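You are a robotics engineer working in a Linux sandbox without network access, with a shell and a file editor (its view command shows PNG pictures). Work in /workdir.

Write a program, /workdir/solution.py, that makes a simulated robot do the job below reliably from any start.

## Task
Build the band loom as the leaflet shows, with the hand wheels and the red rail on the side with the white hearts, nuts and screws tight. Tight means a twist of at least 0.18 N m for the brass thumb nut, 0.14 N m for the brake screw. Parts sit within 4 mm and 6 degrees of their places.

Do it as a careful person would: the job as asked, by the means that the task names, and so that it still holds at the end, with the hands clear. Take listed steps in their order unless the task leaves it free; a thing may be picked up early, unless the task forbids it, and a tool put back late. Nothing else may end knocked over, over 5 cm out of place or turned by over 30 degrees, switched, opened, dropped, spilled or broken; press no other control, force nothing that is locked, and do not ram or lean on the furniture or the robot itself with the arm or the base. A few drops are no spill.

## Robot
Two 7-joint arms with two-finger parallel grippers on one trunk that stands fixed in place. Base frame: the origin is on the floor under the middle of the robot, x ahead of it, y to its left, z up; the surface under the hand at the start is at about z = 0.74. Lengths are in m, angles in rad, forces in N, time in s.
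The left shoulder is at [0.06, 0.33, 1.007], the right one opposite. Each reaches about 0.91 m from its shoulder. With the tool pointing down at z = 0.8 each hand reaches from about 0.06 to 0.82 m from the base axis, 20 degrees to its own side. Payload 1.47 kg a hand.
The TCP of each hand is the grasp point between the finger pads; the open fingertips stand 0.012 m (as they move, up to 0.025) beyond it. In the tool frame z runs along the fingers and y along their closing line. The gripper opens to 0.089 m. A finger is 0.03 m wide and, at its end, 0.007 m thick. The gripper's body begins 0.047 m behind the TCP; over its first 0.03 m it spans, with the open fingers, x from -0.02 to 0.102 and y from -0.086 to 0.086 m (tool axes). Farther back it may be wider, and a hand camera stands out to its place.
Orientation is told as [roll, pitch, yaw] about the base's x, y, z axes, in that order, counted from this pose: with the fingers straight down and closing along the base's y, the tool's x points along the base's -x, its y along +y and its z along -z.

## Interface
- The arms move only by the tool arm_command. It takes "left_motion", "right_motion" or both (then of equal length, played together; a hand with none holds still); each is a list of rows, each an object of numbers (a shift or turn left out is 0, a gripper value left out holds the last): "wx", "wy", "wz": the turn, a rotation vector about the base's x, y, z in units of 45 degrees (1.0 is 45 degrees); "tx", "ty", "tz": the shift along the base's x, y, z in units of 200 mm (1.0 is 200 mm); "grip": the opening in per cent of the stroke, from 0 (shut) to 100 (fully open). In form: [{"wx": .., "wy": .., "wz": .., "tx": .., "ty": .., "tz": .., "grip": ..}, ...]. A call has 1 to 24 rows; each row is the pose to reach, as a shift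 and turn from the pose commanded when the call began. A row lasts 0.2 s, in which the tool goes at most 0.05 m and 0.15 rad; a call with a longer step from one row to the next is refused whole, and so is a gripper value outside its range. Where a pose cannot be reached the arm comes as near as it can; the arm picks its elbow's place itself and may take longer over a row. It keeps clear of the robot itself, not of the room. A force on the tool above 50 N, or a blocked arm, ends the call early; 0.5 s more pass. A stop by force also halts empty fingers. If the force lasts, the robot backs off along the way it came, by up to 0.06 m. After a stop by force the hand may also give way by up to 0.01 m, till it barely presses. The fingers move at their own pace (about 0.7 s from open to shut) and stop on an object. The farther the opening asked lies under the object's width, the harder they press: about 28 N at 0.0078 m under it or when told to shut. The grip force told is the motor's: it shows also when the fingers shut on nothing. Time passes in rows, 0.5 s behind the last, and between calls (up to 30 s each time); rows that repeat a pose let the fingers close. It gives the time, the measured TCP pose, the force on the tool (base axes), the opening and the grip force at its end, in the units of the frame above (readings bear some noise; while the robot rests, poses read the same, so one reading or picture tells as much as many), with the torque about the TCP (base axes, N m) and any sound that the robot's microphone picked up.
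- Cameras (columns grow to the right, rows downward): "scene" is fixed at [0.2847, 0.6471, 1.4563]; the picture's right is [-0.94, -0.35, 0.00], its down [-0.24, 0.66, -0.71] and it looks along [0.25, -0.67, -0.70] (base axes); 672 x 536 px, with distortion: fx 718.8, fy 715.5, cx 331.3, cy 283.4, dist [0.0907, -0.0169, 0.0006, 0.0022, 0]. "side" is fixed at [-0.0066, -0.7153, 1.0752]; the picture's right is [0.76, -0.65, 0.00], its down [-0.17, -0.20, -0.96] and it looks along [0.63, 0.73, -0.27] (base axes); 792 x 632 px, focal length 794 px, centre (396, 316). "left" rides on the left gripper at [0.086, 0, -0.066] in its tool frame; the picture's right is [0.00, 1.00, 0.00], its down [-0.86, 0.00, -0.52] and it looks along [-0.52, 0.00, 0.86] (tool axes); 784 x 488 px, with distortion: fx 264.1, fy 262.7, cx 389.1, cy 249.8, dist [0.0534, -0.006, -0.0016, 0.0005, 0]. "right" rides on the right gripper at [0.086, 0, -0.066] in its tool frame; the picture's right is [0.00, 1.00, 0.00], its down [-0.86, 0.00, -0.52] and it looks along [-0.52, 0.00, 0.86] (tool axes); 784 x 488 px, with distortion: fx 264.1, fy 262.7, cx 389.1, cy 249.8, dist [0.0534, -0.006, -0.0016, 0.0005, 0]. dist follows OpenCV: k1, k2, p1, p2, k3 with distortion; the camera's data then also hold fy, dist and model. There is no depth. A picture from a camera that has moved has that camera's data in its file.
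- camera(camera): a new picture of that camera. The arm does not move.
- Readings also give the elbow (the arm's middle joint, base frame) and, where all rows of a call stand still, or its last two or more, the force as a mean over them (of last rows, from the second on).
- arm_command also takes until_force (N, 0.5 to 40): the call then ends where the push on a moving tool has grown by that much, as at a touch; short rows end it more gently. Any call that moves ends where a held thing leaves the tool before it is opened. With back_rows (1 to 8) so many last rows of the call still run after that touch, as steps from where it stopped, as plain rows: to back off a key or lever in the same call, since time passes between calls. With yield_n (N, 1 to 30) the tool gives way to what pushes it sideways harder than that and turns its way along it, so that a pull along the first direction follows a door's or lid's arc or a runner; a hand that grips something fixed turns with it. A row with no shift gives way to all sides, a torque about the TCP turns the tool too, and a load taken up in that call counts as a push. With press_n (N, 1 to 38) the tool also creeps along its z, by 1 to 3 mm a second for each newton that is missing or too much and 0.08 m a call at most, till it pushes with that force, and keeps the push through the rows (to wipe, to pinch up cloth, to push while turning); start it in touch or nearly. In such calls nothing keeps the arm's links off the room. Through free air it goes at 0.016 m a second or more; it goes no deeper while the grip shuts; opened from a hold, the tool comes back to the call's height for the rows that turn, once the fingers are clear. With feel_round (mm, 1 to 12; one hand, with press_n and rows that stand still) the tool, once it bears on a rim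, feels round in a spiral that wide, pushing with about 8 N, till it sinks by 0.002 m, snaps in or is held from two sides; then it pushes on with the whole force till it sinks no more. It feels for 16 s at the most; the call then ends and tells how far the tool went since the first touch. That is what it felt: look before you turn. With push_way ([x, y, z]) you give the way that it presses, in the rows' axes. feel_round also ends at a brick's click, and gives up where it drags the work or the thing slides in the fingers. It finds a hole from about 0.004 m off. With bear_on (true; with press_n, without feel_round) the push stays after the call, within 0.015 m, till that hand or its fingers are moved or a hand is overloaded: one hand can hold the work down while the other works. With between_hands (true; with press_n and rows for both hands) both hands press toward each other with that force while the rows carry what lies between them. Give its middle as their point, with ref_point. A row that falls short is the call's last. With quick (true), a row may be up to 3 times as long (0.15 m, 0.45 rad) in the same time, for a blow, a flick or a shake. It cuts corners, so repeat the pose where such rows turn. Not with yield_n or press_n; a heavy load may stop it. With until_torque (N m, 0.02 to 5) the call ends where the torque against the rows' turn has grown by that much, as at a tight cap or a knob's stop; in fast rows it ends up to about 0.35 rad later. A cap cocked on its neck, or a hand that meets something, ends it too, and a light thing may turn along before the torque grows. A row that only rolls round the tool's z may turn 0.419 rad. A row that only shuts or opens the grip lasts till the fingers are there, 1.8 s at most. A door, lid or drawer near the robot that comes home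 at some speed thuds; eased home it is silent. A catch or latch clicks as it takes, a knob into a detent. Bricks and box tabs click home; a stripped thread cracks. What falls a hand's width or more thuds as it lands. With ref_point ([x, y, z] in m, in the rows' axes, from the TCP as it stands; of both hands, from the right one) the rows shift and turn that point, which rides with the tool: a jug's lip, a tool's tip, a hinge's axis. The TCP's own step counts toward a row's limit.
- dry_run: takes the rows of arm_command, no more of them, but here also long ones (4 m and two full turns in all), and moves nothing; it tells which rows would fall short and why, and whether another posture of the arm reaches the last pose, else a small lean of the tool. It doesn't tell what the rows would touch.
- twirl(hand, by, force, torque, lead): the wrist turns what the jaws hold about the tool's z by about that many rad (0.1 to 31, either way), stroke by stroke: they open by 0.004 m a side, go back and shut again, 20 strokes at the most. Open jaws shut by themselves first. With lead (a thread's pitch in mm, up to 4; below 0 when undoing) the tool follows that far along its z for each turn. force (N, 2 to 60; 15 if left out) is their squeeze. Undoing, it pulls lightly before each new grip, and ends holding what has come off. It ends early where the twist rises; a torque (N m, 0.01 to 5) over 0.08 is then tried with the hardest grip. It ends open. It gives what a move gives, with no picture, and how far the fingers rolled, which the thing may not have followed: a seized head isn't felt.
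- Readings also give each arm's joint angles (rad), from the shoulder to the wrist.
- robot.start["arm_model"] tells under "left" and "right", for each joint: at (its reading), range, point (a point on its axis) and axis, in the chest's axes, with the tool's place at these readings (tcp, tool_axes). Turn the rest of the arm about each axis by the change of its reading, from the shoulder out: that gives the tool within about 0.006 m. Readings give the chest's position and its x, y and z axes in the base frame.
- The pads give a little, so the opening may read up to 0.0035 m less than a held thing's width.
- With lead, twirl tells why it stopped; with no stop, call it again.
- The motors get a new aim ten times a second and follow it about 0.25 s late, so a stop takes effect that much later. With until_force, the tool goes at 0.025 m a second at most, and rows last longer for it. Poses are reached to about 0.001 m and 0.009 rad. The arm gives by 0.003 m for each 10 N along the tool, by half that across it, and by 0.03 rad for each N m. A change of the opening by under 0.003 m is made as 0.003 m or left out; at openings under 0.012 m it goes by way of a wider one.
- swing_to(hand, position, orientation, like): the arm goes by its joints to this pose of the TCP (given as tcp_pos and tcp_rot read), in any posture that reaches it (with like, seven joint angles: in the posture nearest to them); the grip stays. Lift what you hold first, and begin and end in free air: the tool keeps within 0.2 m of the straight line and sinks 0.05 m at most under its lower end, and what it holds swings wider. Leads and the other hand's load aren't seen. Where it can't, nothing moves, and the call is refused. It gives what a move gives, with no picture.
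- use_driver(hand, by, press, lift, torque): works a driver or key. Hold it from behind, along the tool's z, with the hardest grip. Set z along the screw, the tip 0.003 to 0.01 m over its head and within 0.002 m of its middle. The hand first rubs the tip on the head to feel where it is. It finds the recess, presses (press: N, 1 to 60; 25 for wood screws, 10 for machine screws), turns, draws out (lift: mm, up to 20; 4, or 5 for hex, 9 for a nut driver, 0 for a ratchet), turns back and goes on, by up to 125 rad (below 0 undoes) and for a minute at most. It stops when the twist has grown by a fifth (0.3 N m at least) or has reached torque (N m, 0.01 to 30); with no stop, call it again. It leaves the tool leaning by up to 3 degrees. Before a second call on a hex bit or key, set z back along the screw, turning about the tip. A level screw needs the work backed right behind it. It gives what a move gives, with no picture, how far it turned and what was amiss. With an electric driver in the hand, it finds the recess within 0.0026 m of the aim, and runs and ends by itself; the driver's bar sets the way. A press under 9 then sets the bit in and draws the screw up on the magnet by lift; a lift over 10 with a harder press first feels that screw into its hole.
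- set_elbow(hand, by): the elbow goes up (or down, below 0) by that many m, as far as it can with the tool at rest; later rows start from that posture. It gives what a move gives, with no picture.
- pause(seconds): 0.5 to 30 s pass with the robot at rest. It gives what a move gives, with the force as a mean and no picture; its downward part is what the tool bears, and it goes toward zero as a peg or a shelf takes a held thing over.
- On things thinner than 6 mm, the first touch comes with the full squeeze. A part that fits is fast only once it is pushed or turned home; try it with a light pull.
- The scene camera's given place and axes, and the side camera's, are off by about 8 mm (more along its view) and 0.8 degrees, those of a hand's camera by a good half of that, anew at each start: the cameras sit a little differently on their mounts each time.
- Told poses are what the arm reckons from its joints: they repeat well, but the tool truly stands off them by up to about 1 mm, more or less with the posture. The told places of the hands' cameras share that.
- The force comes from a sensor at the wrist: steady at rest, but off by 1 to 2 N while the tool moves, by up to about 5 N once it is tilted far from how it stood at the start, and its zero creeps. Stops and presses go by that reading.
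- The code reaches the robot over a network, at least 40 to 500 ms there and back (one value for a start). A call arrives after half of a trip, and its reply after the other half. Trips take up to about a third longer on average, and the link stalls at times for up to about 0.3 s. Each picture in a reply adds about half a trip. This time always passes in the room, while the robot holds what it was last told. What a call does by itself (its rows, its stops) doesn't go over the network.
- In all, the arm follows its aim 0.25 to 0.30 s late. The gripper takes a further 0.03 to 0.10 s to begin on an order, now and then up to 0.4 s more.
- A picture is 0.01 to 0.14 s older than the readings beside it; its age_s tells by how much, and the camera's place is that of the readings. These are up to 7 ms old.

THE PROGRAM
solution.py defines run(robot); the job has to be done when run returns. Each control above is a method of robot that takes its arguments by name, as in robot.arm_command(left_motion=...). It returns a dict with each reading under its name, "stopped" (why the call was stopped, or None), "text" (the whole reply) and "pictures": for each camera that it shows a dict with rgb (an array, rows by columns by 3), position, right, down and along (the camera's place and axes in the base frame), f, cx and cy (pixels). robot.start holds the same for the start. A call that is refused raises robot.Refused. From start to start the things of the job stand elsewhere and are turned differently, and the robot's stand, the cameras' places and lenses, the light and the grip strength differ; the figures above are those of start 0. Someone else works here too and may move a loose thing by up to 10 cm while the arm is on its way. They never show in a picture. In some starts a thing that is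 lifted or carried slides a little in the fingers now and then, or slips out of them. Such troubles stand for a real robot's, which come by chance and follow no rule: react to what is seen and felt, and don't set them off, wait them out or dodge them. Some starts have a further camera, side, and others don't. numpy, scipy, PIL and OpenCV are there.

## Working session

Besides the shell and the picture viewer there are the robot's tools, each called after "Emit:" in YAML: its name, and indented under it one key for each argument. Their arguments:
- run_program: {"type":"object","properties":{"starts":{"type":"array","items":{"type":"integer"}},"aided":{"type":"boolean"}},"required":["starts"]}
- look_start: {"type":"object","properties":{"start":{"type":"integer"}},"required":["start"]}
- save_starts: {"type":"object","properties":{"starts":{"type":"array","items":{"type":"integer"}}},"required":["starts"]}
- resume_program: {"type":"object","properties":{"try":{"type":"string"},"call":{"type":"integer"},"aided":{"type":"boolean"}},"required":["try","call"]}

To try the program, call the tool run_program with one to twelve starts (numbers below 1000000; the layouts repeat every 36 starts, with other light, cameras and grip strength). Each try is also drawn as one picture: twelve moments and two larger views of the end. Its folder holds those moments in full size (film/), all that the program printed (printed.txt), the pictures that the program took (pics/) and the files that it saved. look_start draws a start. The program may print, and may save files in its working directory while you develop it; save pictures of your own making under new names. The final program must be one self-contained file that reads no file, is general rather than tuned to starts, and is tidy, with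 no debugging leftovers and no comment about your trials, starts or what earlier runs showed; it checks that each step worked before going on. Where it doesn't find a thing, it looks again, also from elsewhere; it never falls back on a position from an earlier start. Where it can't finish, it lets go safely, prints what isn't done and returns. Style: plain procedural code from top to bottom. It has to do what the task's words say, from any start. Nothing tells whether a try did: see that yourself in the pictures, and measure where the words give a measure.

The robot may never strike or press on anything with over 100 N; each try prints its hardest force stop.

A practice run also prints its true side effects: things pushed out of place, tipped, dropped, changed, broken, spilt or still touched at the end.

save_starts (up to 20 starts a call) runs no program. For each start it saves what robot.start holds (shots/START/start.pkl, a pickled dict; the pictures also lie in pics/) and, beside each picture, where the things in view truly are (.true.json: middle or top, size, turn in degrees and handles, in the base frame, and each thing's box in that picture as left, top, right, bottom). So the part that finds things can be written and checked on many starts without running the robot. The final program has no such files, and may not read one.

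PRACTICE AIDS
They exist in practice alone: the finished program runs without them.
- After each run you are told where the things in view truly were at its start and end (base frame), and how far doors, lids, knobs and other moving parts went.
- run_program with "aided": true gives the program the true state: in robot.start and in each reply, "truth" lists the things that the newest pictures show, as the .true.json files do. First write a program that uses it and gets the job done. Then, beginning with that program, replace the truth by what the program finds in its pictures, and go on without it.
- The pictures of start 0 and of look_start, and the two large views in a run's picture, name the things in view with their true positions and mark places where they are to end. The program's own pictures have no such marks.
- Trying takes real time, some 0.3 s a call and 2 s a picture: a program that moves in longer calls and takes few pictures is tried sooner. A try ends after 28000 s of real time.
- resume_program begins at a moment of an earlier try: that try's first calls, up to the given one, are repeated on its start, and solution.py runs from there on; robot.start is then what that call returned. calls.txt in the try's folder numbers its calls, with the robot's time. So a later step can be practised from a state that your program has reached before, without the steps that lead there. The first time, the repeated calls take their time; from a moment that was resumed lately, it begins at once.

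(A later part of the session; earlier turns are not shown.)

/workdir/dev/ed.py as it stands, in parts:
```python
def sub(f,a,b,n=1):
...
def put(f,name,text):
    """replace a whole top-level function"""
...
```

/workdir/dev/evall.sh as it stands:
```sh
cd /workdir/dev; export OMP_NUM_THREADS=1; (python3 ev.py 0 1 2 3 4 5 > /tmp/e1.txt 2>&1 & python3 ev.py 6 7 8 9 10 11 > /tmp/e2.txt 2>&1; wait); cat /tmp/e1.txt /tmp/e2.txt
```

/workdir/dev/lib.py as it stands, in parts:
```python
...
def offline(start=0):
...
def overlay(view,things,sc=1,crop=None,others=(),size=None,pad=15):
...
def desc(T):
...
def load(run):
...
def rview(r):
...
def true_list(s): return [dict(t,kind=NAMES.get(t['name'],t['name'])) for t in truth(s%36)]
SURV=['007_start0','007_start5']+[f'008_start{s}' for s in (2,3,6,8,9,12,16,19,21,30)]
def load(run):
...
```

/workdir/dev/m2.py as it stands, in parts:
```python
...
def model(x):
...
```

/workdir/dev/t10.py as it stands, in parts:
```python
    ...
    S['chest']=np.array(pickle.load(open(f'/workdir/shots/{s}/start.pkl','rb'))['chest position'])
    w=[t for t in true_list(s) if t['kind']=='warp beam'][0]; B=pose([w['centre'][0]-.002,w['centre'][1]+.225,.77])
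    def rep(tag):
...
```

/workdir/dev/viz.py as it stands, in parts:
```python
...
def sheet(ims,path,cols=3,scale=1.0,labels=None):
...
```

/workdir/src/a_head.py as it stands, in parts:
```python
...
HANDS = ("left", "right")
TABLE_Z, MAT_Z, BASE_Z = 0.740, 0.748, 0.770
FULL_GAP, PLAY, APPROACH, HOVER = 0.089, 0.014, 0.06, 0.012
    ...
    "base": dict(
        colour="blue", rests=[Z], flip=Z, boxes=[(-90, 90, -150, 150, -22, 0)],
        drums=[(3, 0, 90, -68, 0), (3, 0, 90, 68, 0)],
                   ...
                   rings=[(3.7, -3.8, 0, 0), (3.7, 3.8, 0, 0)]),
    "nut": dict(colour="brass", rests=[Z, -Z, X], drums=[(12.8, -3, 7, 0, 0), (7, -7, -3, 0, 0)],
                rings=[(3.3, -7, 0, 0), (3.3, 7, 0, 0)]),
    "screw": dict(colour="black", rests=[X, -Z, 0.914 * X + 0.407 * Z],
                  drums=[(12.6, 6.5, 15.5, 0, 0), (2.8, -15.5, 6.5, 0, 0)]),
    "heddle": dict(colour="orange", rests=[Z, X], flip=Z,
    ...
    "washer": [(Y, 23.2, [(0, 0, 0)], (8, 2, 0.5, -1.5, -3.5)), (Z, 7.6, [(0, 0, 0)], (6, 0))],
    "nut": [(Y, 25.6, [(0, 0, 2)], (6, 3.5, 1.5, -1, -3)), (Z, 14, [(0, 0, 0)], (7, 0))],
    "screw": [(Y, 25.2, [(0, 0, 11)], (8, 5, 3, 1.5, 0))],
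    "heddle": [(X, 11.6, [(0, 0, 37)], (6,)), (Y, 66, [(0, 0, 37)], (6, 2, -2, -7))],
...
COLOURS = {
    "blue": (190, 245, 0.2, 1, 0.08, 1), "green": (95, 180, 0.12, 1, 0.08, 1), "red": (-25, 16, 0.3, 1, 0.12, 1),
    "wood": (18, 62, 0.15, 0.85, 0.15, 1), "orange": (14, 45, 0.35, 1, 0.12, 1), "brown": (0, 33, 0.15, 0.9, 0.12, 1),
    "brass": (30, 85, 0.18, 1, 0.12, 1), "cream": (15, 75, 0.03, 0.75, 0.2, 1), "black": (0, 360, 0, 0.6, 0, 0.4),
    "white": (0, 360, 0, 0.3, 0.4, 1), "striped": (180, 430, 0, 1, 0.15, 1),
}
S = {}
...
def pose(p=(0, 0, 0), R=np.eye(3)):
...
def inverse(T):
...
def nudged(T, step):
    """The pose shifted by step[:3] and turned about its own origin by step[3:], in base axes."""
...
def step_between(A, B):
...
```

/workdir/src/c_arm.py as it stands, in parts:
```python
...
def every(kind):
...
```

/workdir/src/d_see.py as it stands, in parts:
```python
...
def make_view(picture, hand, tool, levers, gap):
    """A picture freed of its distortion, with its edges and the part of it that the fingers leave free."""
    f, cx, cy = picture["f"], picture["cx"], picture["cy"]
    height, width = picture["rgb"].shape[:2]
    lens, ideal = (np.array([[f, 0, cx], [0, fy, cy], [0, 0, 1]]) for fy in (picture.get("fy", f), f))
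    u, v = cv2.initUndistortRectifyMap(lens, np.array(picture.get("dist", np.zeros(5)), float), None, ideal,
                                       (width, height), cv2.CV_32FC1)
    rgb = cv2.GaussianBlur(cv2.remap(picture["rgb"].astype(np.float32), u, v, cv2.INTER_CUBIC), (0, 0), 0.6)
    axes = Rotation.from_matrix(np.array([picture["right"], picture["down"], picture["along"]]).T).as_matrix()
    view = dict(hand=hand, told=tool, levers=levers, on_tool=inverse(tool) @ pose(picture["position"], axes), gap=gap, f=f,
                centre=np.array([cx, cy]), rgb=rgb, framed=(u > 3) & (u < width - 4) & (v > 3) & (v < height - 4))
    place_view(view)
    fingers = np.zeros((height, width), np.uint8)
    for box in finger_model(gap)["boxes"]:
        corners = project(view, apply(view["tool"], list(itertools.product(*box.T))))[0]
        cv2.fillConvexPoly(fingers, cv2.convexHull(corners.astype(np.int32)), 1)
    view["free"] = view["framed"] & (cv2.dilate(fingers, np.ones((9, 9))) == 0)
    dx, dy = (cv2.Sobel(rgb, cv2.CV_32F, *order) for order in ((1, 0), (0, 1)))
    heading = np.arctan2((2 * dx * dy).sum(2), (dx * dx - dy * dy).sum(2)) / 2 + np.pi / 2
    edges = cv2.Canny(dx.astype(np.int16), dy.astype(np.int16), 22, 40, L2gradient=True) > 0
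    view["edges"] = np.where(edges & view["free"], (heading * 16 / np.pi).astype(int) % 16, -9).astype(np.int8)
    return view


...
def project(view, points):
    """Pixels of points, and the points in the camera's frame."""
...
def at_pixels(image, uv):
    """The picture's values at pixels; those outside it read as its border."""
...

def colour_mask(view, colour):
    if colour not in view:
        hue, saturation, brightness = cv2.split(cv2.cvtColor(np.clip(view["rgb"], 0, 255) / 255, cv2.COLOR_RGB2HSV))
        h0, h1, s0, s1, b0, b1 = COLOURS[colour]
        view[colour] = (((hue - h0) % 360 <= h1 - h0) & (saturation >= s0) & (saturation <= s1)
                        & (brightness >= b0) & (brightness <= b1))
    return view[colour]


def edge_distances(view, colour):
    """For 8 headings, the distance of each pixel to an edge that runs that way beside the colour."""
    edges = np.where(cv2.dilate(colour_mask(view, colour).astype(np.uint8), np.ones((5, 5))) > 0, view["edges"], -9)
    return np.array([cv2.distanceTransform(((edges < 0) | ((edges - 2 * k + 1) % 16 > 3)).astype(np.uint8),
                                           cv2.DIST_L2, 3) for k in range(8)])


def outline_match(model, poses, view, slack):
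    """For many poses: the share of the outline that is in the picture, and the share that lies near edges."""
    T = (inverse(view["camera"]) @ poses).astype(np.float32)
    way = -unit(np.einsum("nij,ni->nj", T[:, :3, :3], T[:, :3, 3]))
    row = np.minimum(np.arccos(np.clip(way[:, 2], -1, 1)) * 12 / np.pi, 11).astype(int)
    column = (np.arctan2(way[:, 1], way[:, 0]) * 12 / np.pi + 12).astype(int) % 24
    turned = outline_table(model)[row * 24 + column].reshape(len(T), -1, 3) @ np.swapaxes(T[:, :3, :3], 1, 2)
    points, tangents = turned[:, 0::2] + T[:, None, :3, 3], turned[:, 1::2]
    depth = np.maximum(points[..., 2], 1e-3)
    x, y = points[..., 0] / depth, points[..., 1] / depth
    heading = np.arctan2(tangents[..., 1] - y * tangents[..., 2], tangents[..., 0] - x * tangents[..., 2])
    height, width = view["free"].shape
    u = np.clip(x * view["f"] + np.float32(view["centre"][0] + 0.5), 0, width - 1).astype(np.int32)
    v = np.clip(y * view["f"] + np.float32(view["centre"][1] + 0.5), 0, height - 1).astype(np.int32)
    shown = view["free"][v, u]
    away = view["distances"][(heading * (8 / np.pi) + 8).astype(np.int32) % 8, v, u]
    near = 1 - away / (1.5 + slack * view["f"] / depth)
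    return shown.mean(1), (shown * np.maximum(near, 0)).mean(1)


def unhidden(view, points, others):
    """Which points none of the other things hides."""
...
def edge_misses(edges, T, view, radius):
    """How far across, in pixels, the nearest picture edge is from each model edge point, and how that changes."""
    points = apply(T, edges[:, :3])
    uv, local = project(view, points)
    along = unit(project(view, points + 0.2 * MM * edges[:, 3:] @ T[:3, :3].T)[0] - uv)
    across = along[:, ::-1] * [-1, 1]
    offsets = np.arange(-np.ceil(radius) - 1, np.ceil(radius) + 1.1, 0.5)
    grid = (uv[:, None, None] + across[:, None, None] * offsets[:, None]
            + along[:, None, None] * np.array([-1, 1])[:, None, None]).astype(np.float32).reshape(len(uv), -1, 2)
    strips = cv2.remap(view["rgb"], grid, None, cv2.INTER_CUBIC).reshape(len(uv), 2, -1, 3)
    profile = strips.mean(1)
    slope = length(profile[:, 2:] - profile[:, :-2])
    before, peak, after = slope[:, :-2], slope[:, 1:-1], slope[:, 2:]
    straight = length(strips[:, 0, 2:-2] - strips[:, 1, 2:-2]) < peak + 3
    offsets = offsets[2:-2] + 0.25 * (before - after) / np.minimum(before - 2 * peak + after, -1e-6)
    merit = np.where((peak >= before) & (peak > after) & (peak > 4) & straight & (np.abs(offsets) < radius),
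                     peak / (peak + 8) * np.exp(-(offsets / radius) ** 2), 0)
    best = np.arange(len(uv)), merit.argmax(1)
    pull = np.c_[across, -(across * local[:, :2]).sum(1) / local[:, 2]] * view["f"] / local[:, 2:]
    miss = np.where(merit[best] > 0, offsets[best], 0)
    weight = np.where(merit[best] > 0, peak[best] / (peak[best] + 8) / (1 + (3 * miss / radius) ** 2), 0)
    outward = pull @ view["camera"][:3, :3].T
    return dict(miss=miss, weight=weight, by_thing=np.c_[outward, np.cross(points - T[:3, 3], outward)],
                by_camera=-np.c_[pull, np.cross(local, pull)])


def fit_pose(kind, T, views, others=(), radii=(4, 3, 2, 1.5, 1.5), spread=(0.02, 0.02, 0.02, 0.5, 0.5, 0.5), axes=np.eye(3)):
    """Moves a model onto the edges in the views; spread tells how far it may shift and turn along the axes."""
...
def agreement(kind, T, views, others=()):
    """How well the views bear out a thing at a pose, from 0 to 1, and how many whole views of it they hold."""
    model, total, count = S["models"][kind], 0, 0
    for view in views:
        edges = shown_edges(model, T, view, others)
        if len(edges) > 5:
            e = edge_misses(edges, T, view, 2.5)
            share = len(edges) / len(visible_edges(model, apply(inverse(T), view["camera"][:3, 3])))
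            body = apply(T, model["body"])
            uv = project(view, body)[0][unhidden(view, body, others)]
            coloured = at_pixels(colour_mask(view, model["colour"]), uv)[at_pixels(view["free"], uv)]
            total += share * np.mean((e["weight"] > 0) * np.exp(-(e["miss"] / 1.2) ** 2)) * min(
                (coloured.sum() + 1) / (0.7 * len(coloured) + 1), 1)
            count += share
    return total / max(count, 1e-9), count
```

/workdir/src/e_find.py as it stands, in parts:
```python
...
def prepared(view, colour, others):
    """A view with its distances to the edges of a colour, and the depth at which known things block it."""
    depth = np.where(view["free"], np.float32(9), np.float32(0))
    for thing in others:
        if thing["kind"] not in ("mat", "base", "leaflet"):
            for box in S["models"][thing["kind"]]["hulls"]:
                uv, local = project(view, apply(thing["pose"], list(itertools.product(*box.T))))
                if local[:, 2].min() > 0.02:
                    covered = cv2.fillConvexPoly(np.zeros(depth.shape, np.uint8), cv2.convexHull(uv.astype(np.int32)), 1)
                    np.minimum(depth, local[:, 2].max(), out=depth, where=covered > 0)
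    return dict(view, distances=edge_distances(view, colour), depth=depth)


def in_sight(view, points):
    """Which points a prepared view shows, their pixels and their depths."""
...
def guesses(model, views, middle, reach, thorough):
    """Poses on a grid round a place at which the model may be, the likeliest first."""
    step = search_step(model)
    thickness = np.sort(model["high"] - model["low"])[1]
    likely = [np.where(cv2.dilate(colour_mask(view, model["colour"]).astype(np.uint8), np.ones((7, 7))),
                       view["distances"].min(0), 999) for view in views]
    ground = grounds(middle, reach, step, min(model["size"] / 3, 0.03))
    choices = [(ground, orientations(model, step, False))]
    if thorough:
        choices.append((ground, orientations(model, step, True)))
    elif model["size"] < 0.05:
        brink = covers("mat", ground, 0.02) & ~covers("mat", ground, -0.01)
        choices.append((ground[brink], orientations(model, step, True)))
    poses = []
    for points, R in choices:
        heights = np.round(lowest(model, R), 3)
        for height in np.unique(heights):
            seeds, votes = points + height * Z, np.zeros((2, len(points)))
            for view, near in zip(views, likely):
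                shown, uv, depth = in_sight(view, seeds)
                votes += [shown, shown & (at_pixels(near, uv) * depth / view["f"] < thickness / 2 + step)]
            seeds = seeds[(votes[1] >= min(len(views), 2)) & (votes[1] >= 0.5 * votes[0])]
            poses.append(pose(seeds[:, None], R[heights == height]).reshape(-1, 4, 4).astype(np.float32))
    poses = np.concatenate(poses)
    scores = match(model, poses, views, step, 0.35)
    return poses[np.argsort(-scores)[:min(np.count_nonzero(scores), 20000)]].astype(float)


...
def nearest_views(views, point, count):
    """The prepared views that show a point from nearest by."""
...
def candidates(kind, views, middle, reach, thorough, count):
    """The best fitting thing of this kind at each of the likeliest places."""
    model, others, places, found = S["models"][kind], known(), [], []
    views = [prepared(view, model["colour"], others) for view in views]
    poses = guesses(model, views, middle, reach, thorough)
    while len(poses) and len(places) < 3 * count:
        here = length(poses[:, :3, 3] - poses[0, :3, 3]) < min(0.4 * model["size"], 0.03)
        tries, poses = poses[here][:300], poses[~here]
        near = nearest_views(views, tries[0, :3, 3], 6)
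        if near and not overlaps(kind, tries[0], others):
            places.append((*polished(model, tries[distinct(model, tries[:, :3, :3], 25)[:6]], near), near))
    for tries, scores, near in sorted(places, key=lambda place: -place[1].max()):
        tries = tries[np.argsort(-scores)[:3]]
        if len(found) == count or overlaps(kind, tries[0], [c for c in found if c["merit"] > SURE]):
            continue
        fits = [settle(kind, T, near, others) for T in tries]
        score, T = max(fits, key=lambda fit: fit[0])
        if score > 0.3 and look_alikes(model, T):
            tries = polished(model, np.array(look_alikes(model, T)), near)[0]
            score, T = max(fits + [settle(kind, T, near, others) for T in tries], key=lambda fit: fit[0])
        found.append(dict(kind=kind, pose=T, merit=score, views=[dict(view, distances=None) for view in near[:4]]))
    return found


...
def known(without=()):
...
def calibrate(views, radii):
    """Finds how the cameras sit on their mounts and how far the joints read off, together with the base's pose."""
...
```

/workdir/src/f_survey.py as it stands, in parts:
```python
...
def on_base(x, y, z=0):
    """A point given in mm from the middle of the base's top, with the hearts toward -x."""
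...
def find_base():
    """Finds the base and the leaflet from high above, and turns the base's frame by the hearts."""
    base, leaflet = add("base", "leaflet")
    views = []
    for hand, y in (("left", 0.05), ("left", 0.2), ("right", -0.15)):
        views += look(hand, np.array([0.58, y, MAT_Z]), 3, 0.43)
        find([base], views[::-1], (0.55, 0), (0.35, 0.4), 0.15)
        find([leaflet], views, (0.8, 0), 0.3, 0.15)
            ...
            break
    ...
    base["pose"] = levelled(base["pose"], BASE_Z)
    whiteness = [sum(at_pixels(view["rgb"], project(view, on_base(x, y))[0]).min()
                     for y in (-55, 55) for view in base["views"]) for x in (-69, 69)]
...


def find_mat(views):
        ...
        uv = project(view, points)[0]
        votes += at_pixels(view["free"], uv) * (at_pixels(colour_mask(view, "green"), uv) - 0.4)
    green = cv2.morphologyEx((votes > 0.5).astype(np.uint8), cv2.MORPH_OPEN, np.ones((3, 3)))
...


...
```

View /workdir/pics/a.png

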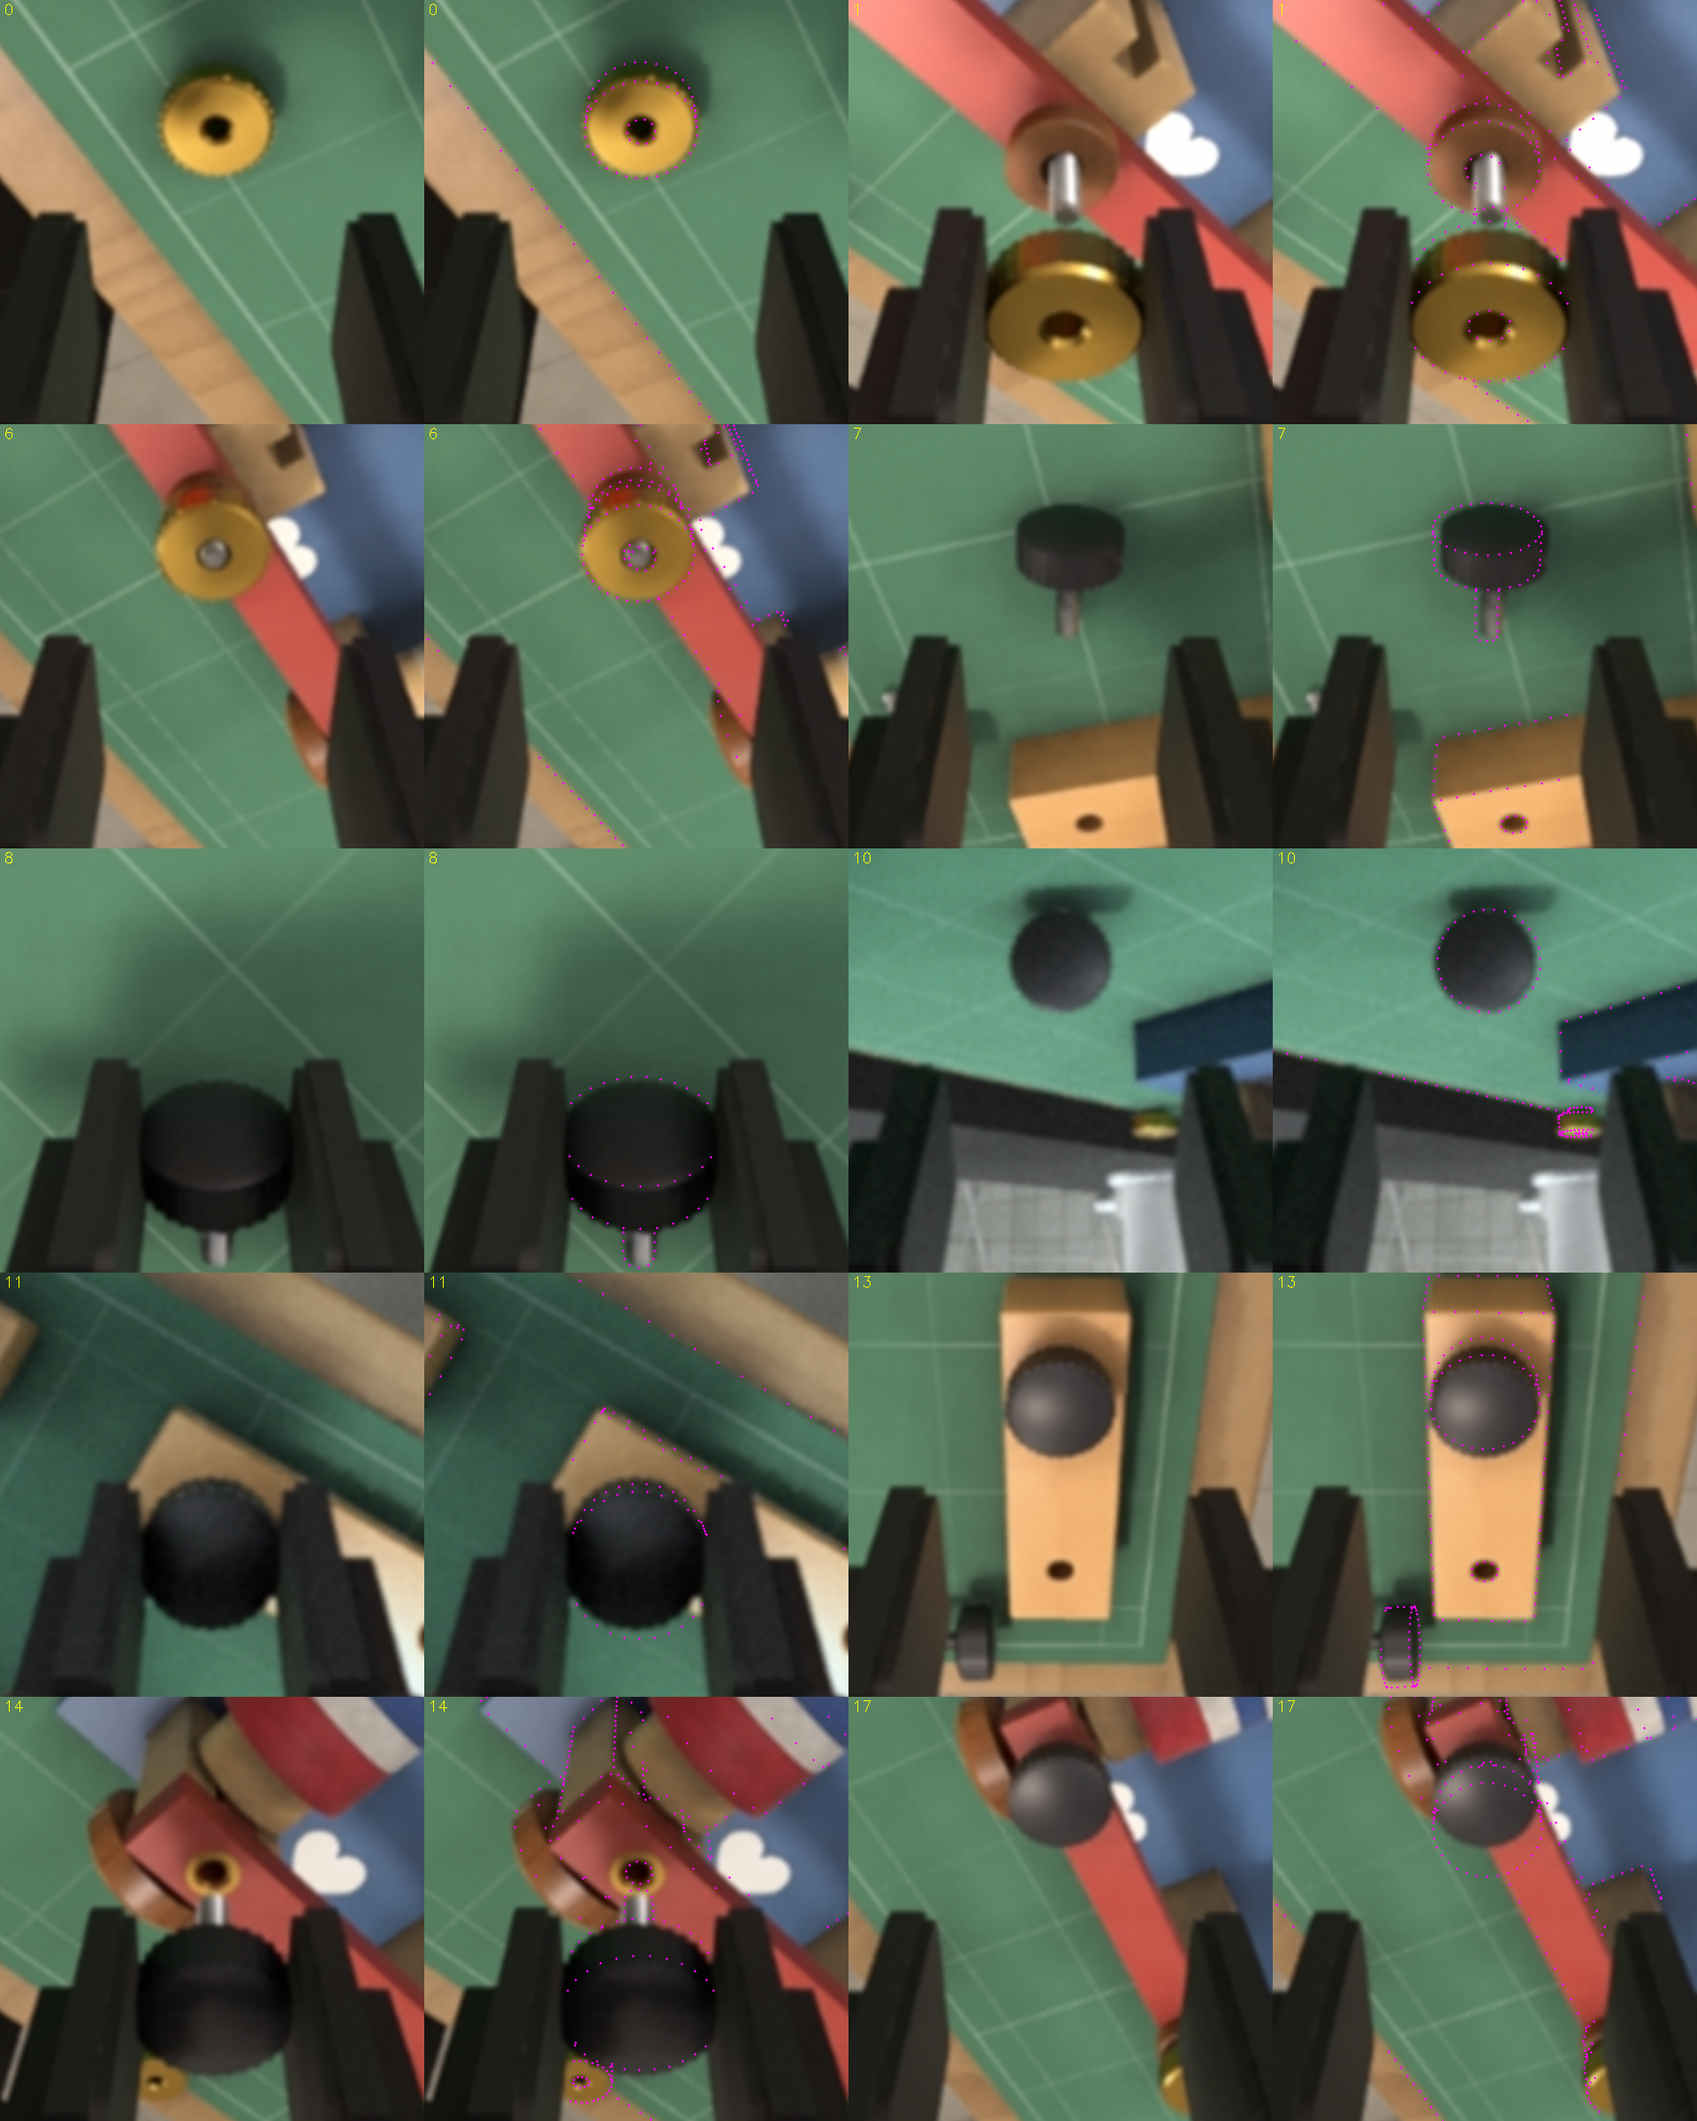

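```bash
cd /workdir/dev; cat truth.py; python3 - <<'E'
from lib import *
for t in true_list(0): print(t)
import json
print(open('/workdir/shots/0/pics/000_scene.true.json').read()[:700])
E
```

```text
import json,glob,pickle
def truth(s):
    T={}
    for f in glob.glob(f'/workdir/shots/{s}/pics/*.true.json'):
        for t in json.load(open(f))['things']:
            T[(t['name'],tuple(t['centre']))]=t
    return [T[k] for k in sorted(T)]
{'name': 'brake rail', 'centre': [0.365, -0.02, 0.757], 'size': [0.256, 0.018, 0.018], 'yaw': -90.0, 'tilt': 0, 'foot_top_z': [0.748, 0.766], 'box': [126, 75, 396, 105], 'kind': 'red rail'}
{'name': 'brake screw', 'centre': [0.389, -0.33, 0.761], 'size': [0.026, 0.026, 0.032], 'yaw': -70.0, 'tilt': 90, 'foot_top_z': [0.748, 0.774], 'box': [-36, 99, -9, 128], 'kind': 'screw'}
{'name': 'brass thumb nut', 'centre': [0.317, -0.005, 0.755], 'size': [0.027, 0.025, 0.014], 'yaw': -24.0, 'tilt': 0, 'foot_top_z': [0.748, 0.762], 'box': [255, 7, 290, 49], 'kind': 'nut'}
{'name': 'brass thumb nut', 'centre': [0.348, 0.255, 0.755], 'size': [0.027, 0.025, 0.014], 'yaw': 123.0, 'tilt': 0, 'foot_top_z': [0.748, 0.762], 'box': [532, 51, 567, 87], 'kind': 'nut'}
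{'name': 'cloth beam', 'centre': [0.512, -0.315, 0.77], 'size': [0.039, 0.039, 0.173], 'yaw': -90.0, 'tilt': 90, 'foot_top_z': [0.75, 0.79], 'box': [-35, 148, 96, 276], 'kind': 'cloth beam'}
{'name': 'grooved post', 'centre': [0.524, 0.328, 0.782], 'size': [0.032, 0.036, 0.068], 'yaw': -136.0, 'tilt': 0, 'foot_top_z': [0.748, 0.816], 'box': [541, 212, 615, 272], 'kind': 'grooved post'}
{'name': 'grooved post', 'centre': [0.722, 0.253, 0.774], 'size': [0.032, 0.036, 0.068], 'yaw': -70.0, 'tilt': 0, 'foot_top_z': [0.74, 0.808], 'box': [465, 318, 493, 370], 'kind': 'grooved post'}
{'name': 'notched post', 'centre': [0.54, 0.27, 0.782], 'size': [0.032, 0.018, 0.068], 'yaw': -97.0, 'tilt': 0, 'foot_top_z': [0.748, 0.816], 'box': [498, 233, 551, 275], 'kind': 'notched post'}
{'name': 'notched post', 'centre': [0.654, 0.354, 0.782], 'size': [0.032, 0.018, 0.068], 'yaw': 150.0, 'tilt': 0, 'foot_top_z': [0.748, 0.816], 'box': [537, 293, 589, 344], 'kind': 'notched post'}
{'name': 'notched post', 'centre': [0.657, 0.195, 0.782], 'size': [0.032, 0.018, 0.068], 'yaw': 167.0, 'tilt': 0, 'foot_top_z': [0.748, 0.816], 'box': [439, 294, 466, 343], 'kind': 'notched post'}
{'name': 'notched post', 'centre': [0.694, 0.022, 0.774], 'size': [0.032, 0.018, 0.068], 'yaw': 49.0, 'tilt': 0, 'foot_top_z': [0.74, 0.808], 'box': [325, 308, 354, 355], 'kind': 'notched post'}
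{'name': 'plain rail', 'centre': [0.631, 0.026, 0.757], 'size': [0.256, 0.018, 0.018], 'yaw': -94.0, 'tilt': 0, 'foot_top_z': [0.748, 0.766], 'box': [253, 283, 424, 306], 'kind': 'blue rail'}
{'name': 'rigid heddle', 'centre': [0.56, -0.405, 0.796], 'size': [0.012, 0.096, 0.09], 'yaw': -90.0, 'tilt': 0, 'foot_top_z': [0.751, 0.841], 'box': [-33, 223, 28, 317], 'kind': 'heddle'}
{'name': 'warp beam', 'centre': [0.512, -0.245, 0.77], 'size': [0.039, 0.039, 0.173], 'yaw': -90.0, 'tilt': 90, 'foot_top_z': [0.75, 0.79], 'box': [34, 150, 150, 285], 'kind': 'warp beam'}
{'name': 'wooden washer', 'centre': [0.428, 0.187, 0.752], 'size': [0.024, 0.023, 0.008], 'yaw': 14.0, 'tilt': 0, 'foot_top_z': [0.748, 0.756], 'box': [452, 145, 475, 168], 'kind': 'washer'}
{'name': 'wooden washer', 'centre': [0.487, 0.274, 0.752], 'size': [0.024, 0.023, 0.008], 'yaw': 171.0, 'tilt': 0, 'foot_top_z': [0.748, 0.756], 'box': [514, 194, 537, 214], 'kind': 'washer'}
{"time_s": 0.0, "things": [{"name": "notched post", "centre": [0.694, 0.022, 0.774], "size": [0.032, 0.018, 0.068], "yaw": 49.0, "tilt": 0, "foot_top_z": [0.74, 0.808], "box": [199, 243, 230, 293]}, {"name": "notched post", "centre": [0.54, 0.27, 0.782], "size": [0.032, 0.018, 0.068], "yaw": -97.0, "tilt": 0, "foot_top_z": [0.748, 0.816], "box": [216, 410, 251, 472]}, {"name": "notched post", "centre": [0.654, 0.354, 0.782], "size": [0.032, 0.018, 0.068], "yaw": 150.0, "tilt": 0, "foot_top_z": [0.748, 0.816], "box": [77, 441, 121, 505]}, {"name": "notched post", "centre": [0.657, 0.195, 0.782], "size": [0.032, 0.018, 0.068], "yaw": 167.0, "tilt": 0, "foot_top_z": [0.748, 0.816], "box": [155,
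```

```bash
cd /workdir/dev; python3 - <<'E'
from ed import *
h='src/a_head.py'
sub(h,'0.740, 0.748, 0.770','0.740, 0.748, 0.7712')
sub(h,'(-90, 90, -150, 150, -22, 0)','(-90, 90, -150, 150, -23, 0)')
sub(h,'drums=[(12.8, -3, 7, 0, 0), (7, -7, -3, 0, 0)]','drums=[(13, -3, 7, 0, 0), (7, -7, -3, 0, 0)]')
sub(h,'drums=[(12.6, 6.5, 15.5, 0, 0), (2.8, -15.5, 6.5, 0, 0)]','drums=[(12.8, 6, 15.3, 0, 0), (2.9, -16, 6, 0, 0)]')
sub(h,'(Y, 25.6, [(0, 0, 2)]','(Y, 26, [(0, 0, 2)]')
sub(h,'(Y, 25.2, [(0, 0, 11)]','(Y, 25.6, [(0, 0, 11)]')
sub('src/f_survey.py','-22','-23',0)
d='src/d_see.py'
sub(d,'centre=np.array([cx, cy]), rgb=rgb, framed=','centre=np.array([cx, cy]), rgb=np.clip(rgb + 0.5, 0, 255).astype(np.uint8),\n                framed=')
put(d,'colour_mask','''
def has_colour(rgb, colour):
    """Which pixels of a picture have the colour."""
    hue, saturation, brightness = cv2.split(cv2.cvtColor(rgb * np.float32(1 / 255), cv2.COLOR_RGB2HSV))
    h0, h1, s0, s1, b0, b1 = COLOURS[colour]
    hue = np.where(hue < h0, hue + 360, np.where(hue >= h0 + 360, hue - 360, hue))
    return (hue <= h1) & (saturation >= s0) & (saturation <= s1) & (brightness >= b0) & (brightness <= b1)
''')
put(d,'edge_distances','''
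def edge_distances(view, coloured):
    """For 8 headings, each pixel's distance in quarter pixels to an edge that runs that way beside the colour."""
    edges = np.where(cv2.dilate(coloured, np.ones((5, 5))) > 0, view["edges"], -9)
    away = (((edges < 0) | ((edges - 2 * k + 1) & 15 > 3)).astype(np.uint8) for k in range(8))
    return np.array([cv2.convertScaleAbs(np.minimum(cv2.distanceTransform(a, cv2.DIST_L2, 3), 63), alpha=4) for a in away])
''')
sub(d,'near = 1 - away / (1.5 + slack * view["f"] / depth)','near = 1 - away / np.minimum(6 + 4 * slack * view["f"] / depth, 250)')
sub(d,'cv2.INTER_CUBIC).reshape(len(uv), 2, -1, 3)','cv2.INTER_CUBIC).astype(np.float32).reshape(len(uv), 2, -1, 3)')
sub(d,'''at_pixels(colour_mask(view, model["colour"]), uv)[at_pixels(view["free"], uv)]''','''has_colour(at_pixels(view["rgb"], uv)[None], model["colour"])[0][seen & at_pixels(view["free"], uv)]''')
sub(d,'''            uv = project(view, body)[0][unhidden(view, body, others)]
''','''            uv, seen = project(view, body)[0], unhidden(view, body, others)
''')
e='src/e_find.py'
sub(e,'''    return dict(view, distances=edge_distances(view, colour), depth=depth)''','''    coloured = has_colour(view["rgb"], colour).astype(np.uint8)
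    distances = edge_distances(view, coloured)
    return dict(view, distances=distances, depth=depth.astype(np.float16),
                nearest=np.where(cv2.dilate(coloured, np.ones((7, 7))), distances.min(0), np.uint8(255)))''')
sub(e,'''    likely = [np.where(cv2.dilate(colour_mask(view, model["colour"]).astype(np.uint8), np.ones((7, 7))),
                       view["distances"].min(0), 999) for view in views]
''','')
sub(e,'''            for view, near in zip(views, likely):
                shown, uv, depth = in_sight(view, seeds)
                votes += [shown, shown & (at_pixels(near, uv) * depth / view["f"] < thickness / 2 + step)]
''','''            for view in views:
                shown, uv, depth = in_sight(view, seeds)
                near = at_pixels(view["nearest"], uv)
                votes += [shown, shown & (near < 255) & (near * depth / view["f"] / 4 < thickness / 2 + step)]
''')
sub(e,'views=[dict(view, distances=None) for view in near[:4]]','views=[dict(view, distances=None, depth=None, nearest=None) for view in near[:4]]')
sub('src/f_survey.py','at_pixels(colour_mask(view, "green"), uv)','has_colour(at_pixels(view["rgb"], uv), "green")')
sub('src/f_survey.py','''project(view, on_base(x, y))[0]).min()''','''project(view, on_base(x, y))[0]).min().item()''')
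sub('dev/t9.py','+.225,.77])','+.225,BASE_Z])')
E
cat > t9.py <<'E'
from lib import *
offline()
for run in [SURV[int(a)] for a in sys.argv[1:]]:
    d=load(run); s=int(run.split('start')[1]); S['things']=d['things'][:2]
    V=[rview(r) for r in d['rec']]
    w=[t for t in true_list(s) if t['kind']=='warp beam'][0]; B=pose([w['centre'][0]-.002,w['centre'][1]+.225,BASE_Z])
    S['things'][0]['pose']=nudged(B,[.002,-.001,0,0,0,.004])
    calibrate(V,(8,6,5,4,4,3,3,2,2,1.5)); st=step_between(B,S['things'][0]['pose'])
    l=S['things'][1]; l['pose']=fit_pose('leaflet',l['pose'],V,known([l]),(8,6,4,3))
    print(s,(st[:2]*1000).round(1),np.degrees(st[5]).round(2),np.mean([int(100*agreement('base',S['things'][0]['pose'],[v])[0]) for v in V]).round(),round(agreement('leaflet',l['pose'],V)[0],2),desc(inverse(B)@l['pose']))
    for t in S['things']: t.pop('views',None)
    d['mount']=S['mount']; d['zero']=S['zero']; d['things']=S['things']; pickle.dump(d,open(f'/workdir/runs/{run}/rec.pkl','wb'))
E
export OMP_NUM_THREADS=1; (python3 t9.py 0 1 2 3 4 5 & python3 t9.py 6 7 8 9 10 11; wait)
sed -i 's/^    t0=time.time(); find_parts(V); compare(s,S\[.things.\],f.{time.time()-t0:.0f}s.)/    t0=time.time(); find_parts(V); import resource; compare(s,S["things"],f"{time.time()-t0:.0f}s {resource.getrusage(0).ru_maxrss>>10}MB")/' ev.py; time bash evall.sh
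```

```text
0 [ 0.6 -0.8] -0.1 83.0 0.64 [256.6, -22.9, -20.2] yaw -6.4 tilt 30.1
5 [-0.3 -0.7] -0.03 83.0 0.92 [266.9, -20.0, -16.6] yaw -10.1 tilt 30.1
2 [-0.5  0. ] 0.02 86.0 0.68 [243.5, -91.6, -18.8] yaw -0.3 tilt 30.2
3 [-0.2 -0.5] -0.01 75.0 0.53 [239.2, -121.9, -19.3] yaw 1.2 tilt 28.0
6 [-0.5  0.2] 0.04 80.0 0.67 [235.8, 62.3, -17.4] yaw -0.2 tilt 30.6
8 [ 0.  -0.6] -0.13 85.0 0.75 [246.7, -63.5, -17.6] yaw -2.9 tilt 29.6
9 [ 0.7 -0.1] 0.01 84.0 0.66 [250.6, 106.3, -20.5] yaw -6.7 tilt 29.7
12 [ 0.4 -0.2] 0.01 84.0 0.78 [239.5, 80.3, -17.1] yaw 3.0 tilt 29.9
16 [-0.5 -0.1] -0.01 82.0 0.73 [245.5, 3.4, -8.6] yaw -0.2 tilt 30.2
19 [ 0.9 -0. ] -0.07 85.0 0.55 [272.7, -1.5, -11.4] yaw -3.6 tilt 31.6
21 [ 0.1 -0.4] -0.01 85.0 0.87 [251.4, -37.4, -16.9] yaw 4.1 tilt 30.0
30 [-0.1 -0.4] 0.04 83.0 0.86 [257.1, 2.4, -17.1] yaw 3.1 tilt 29.6
   closer [ 560. -406.  795.]
   closer [ 409. -436.  744.]
   closer [ 553. -426.  785.]
   closer [ 409. -436.  745.]
   closer [ 558. -447.  786.]
0 70s 931MB warp68 clot58 hedd49 hedd100 crad100 scre74 red 80 blue79 notc57 groo68 wash80 nut56 scre56 
     screw2 [333.1, -389.1, 755.9] yaw -104.0 tilt 66.0 m0.56
   closer [452. 180. 750.]
5 57s 931MB warp68 clot63 hedd55 hedd100 crad100 scre80 red 82 blue80 notc60 groo68 wash80 nut45 scre58 
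     screw2 [486.0, -241.8, 760.8] yaw 108.5 tilt 90.0 m0.64
   closer [ 460. -312.  794.]
2 49s 931MB warp69 clot62 hedd48 hedd100 crad100 scre80 red 83 blue83 notc70 groo72 wash79 nut67 scre60 
     heddle d11.5 tilt 0/0 dy-0 m0.48 at [0.46, -0.305, 0.796] 
     heddle stand [  49. -374.  -14.] [458.8, -293.5, 757.0] yaw 90.1 tilt 0.0 
     screw2 [236.9, -200.4, 760.6] yaw -50.5 tilt 90.0 m0.62
   closer [ 610. -355.  795.]
   closer [ 570. -266.  769.]
   closer [ 540. -319.  761.]
   closer [ 472. -314.  760.]
3 59s 931MB warp60 clot46 hedd57 hedd100 crad100 scre56 red 76 blue75 notc57 groo63 wash66 nut57 scre46 
     screw2 [542.3, -318.3, 760.5] yaw 94.1 tilt 90.0 m0.46 
     screw d7.1 tilt 92/90 dy0 m0.53 at [0.473, -0.313, 0.761]
   closer [ 510. -255.  795.]
   closer [251. 410. 750.]
   closer [ 590. -255.  761.]
   closer [ 419. -285.  761.]
6 51s 931MB warp68 clot62 hedd52 hedd100 crad100 scre80 red 79 blue63 notc61 groo68 wash73 nut48 scre53 
     blue rail d32.0 tilt 0/0 dy0 m0.63 at [0.598, 0.03, 0.757] 
     nut d4.6 tilt 43/39 dy0 m0.48 at [0.252, 0.409, 0.75] 
     screw2 [589.8, -255.2, 760.8] yaw 16.1 tilt 90.0 m0.53 
     screw2 [447.2, -269.4, 761.0] yaw -90.1 tilt 90.0 m0.55
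   closer [ 609. -407.  795.]
   closer [ 578. -452.  762.]
8 63s 961MB warp70 clot65 hedd57 hedd100 crad100 scre79 red 79 blue82 notc65 groo72 wash62 nut53 scre59 
     nut d1.2 tilt 20/13 dy0 m0.55 at [0.611, 0.416, 0.748] 
     nut d794.8 tilt 90/51 dy0 m0.53 at [0.354, 0.31, 0.752] 
     screw2 [391.6, -402.7, 760.7] yaw -10.4 tilt 90.0 m0.60
9 58s 868MB warp71 clot65 hedd60 hedd100 crad100 scre76 red 82 blue79 notc70 groo66 wash81 nut63 scre56 
     screw2 [371.5, -331.4, 760.7] yaw 61.7 tilt 90.0 m0.61
   closer [ 560. -356.  794.]
   closer [ 589. -367.  779.]
   closer [713. 284. 758.]
   closer [459. 469. 752.]
   closer [ 307. -341.  753.]
   closer [ 304. -364.  749.]
12 66s 946MB warp65 clot59 hedd50 hedd100 crad100 scre81 red 81 blue79 notc62 groo56 wash85 nut51 scre58 
     nut d361.7 tilt 111/0 dy0 m0.51 at [0.328, 0.03, 0.755] 
     screw2 [336.8, -246.8, 760.9] yaw 21.1 tilt 90.0 m0.58
16 62s 946MB warp63 clot58 hedd56 hedd100 crad100 scre78 red 76 blue61 notc64 groo73 wash80 nut55 scre58 
     blue rail d30.5 tilt 0/0 dy-0 m0.61 at [0.748, -0.224, 0.757] 
     screw2 [455.6, -433.7, 760.3] yaw 53.6 tilt 90.0 m0.63
   closer [550. 559. 750.]
   closer [676. 566. 749.]
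19 55s 967MB warp69 clot62 hedd56 hedd100 crad100 scre83 red 79 blue78 notc61 groo76 wash59 nut45 scre56 
     nut d1.5 tilt 20/13 dy0 m0.45 at [0.675, 0.566, 0.748] 
     screw2 [581.9, -211.5, 760.6] yaw 91.1 tilt 90.0 m0.60
   closer [ 275. -249.  749.]
   closer [ 365. -337.  767.]
21 64s 967MB warp71 clot59 hedd56 hedd100 crad100 scre73 red 83 blue79 notc64 groo76 wash79 nut68 scre62 
     screw2 [284.1, -240.6, 760.3] yaw -41.9 tilt 90.0 m0.62 
     screw d4.0 tilt 16/8 dy0 m0.63 at [0.363, -0.335, 0.767]
   closer [ 511. -305.  795.]
   closer [ 347. -215.  760.]
   closer [ 328. -205.  761.]
   closer [ 347. -215.  760.]
   closer [ 328. -205.  761.]
30 66s 967MB warp68 clot55 hedd47 hedd100 crad100 scre83 red 86 blue74 notc69 groo76 wash81 nut63 scre58 
     screw2 [295.0, -258.5, 760.0] yaw 88.5 tilt 90.0 m0.58 
     MISSING screw
real	6m15.760s
user	11m45.944s
sys	0m15.338s
```

View /workdir/pics/a.png

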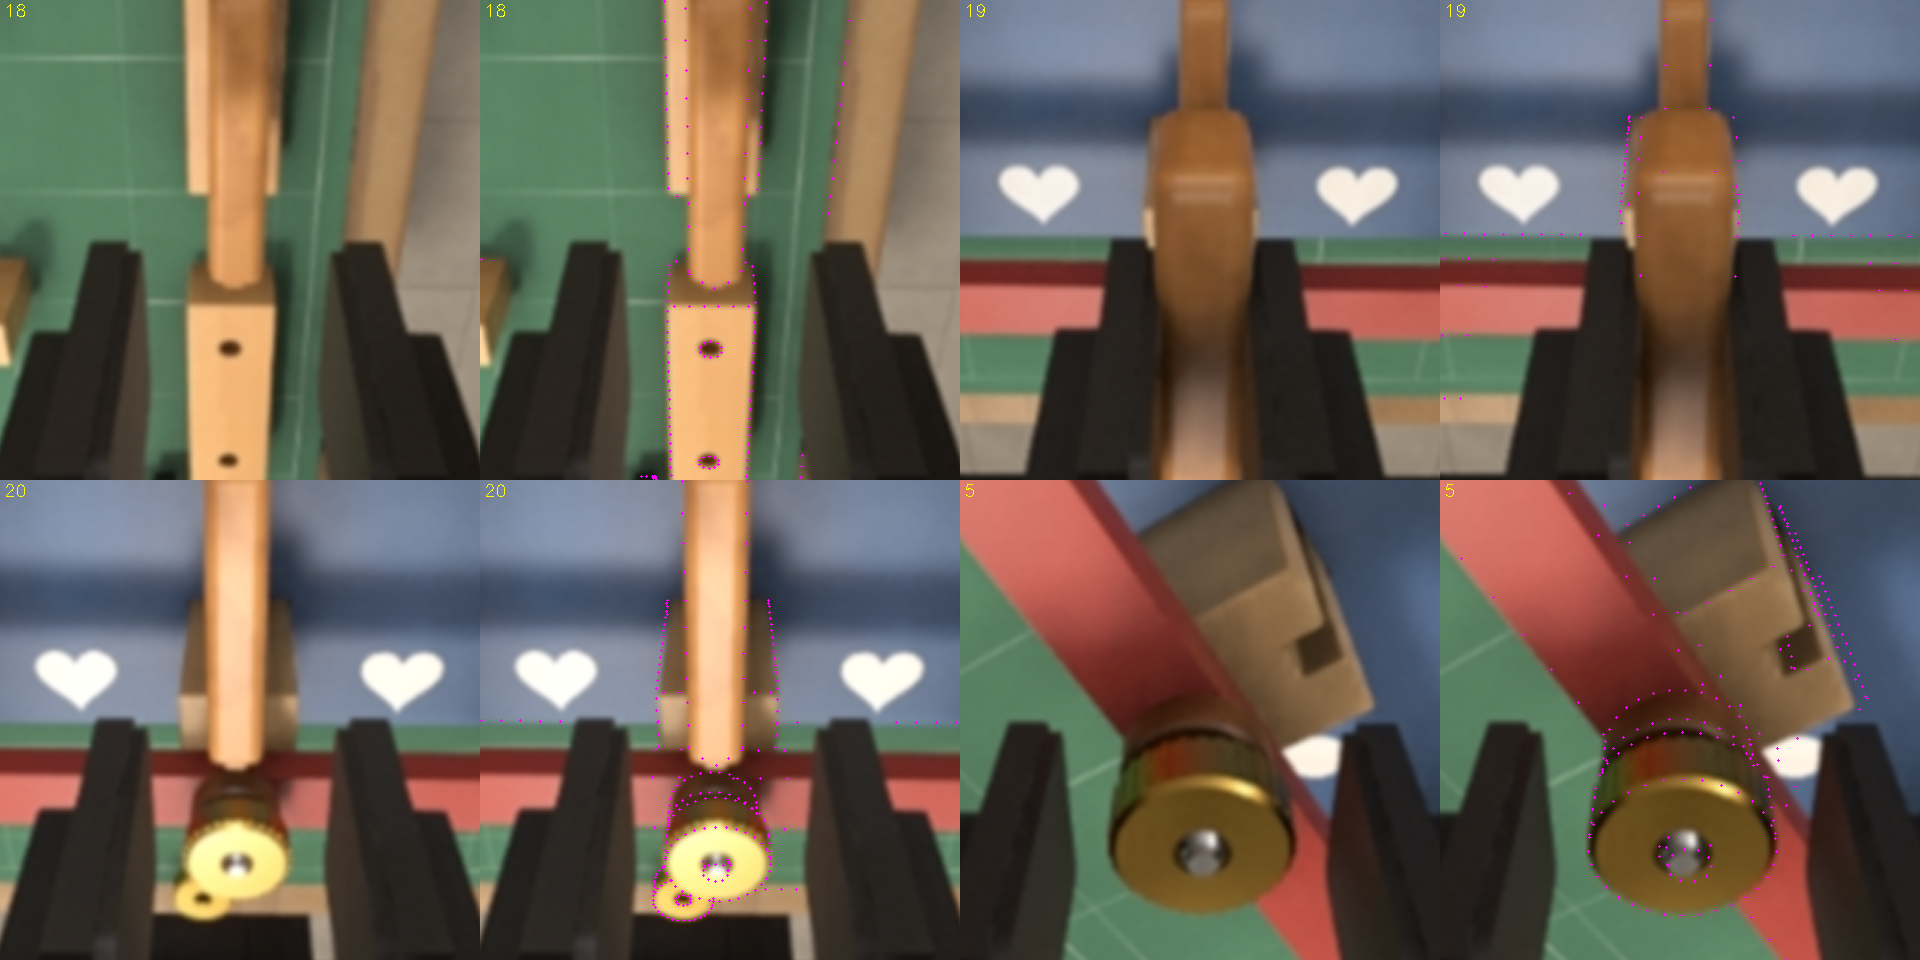

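```bash
cd /workdir/dev; cat > v5.py <<'E'
"""v5.py kind idx... : nearest survey views of the true/found thing"""
from lib import *
offline(); kind=sys.argv[1]; ims=[]; labs=[]
for a in sys.argv[2:]:
    run=SURV[int(a)]; d=load(run); S['things']=pickle.load(open(f'/workdir/runs/{run}/found.pkl','rb')); V=[rview(r) for r in d['rec']]
    for t in every(kind):
        near=nearest_views([prepared(v,'red',known([t])) for v in V],t['pose'][:3,3],3)
        for v in near:
            for th in ([],[t]): ims.append(overlay(v,th,crop=t,size=300,others=S['things'],pad=8)); labs.append(f"{run[9:]} {agreement(kind,t['pose'],[v],known([t]))[0]:.2f}")
sheet(ims,'/workdir/pics/a.png',cols=6,labels=labs)
E
python3 v5.py heddle 0 1 3 5
```

```text
(no output)
```

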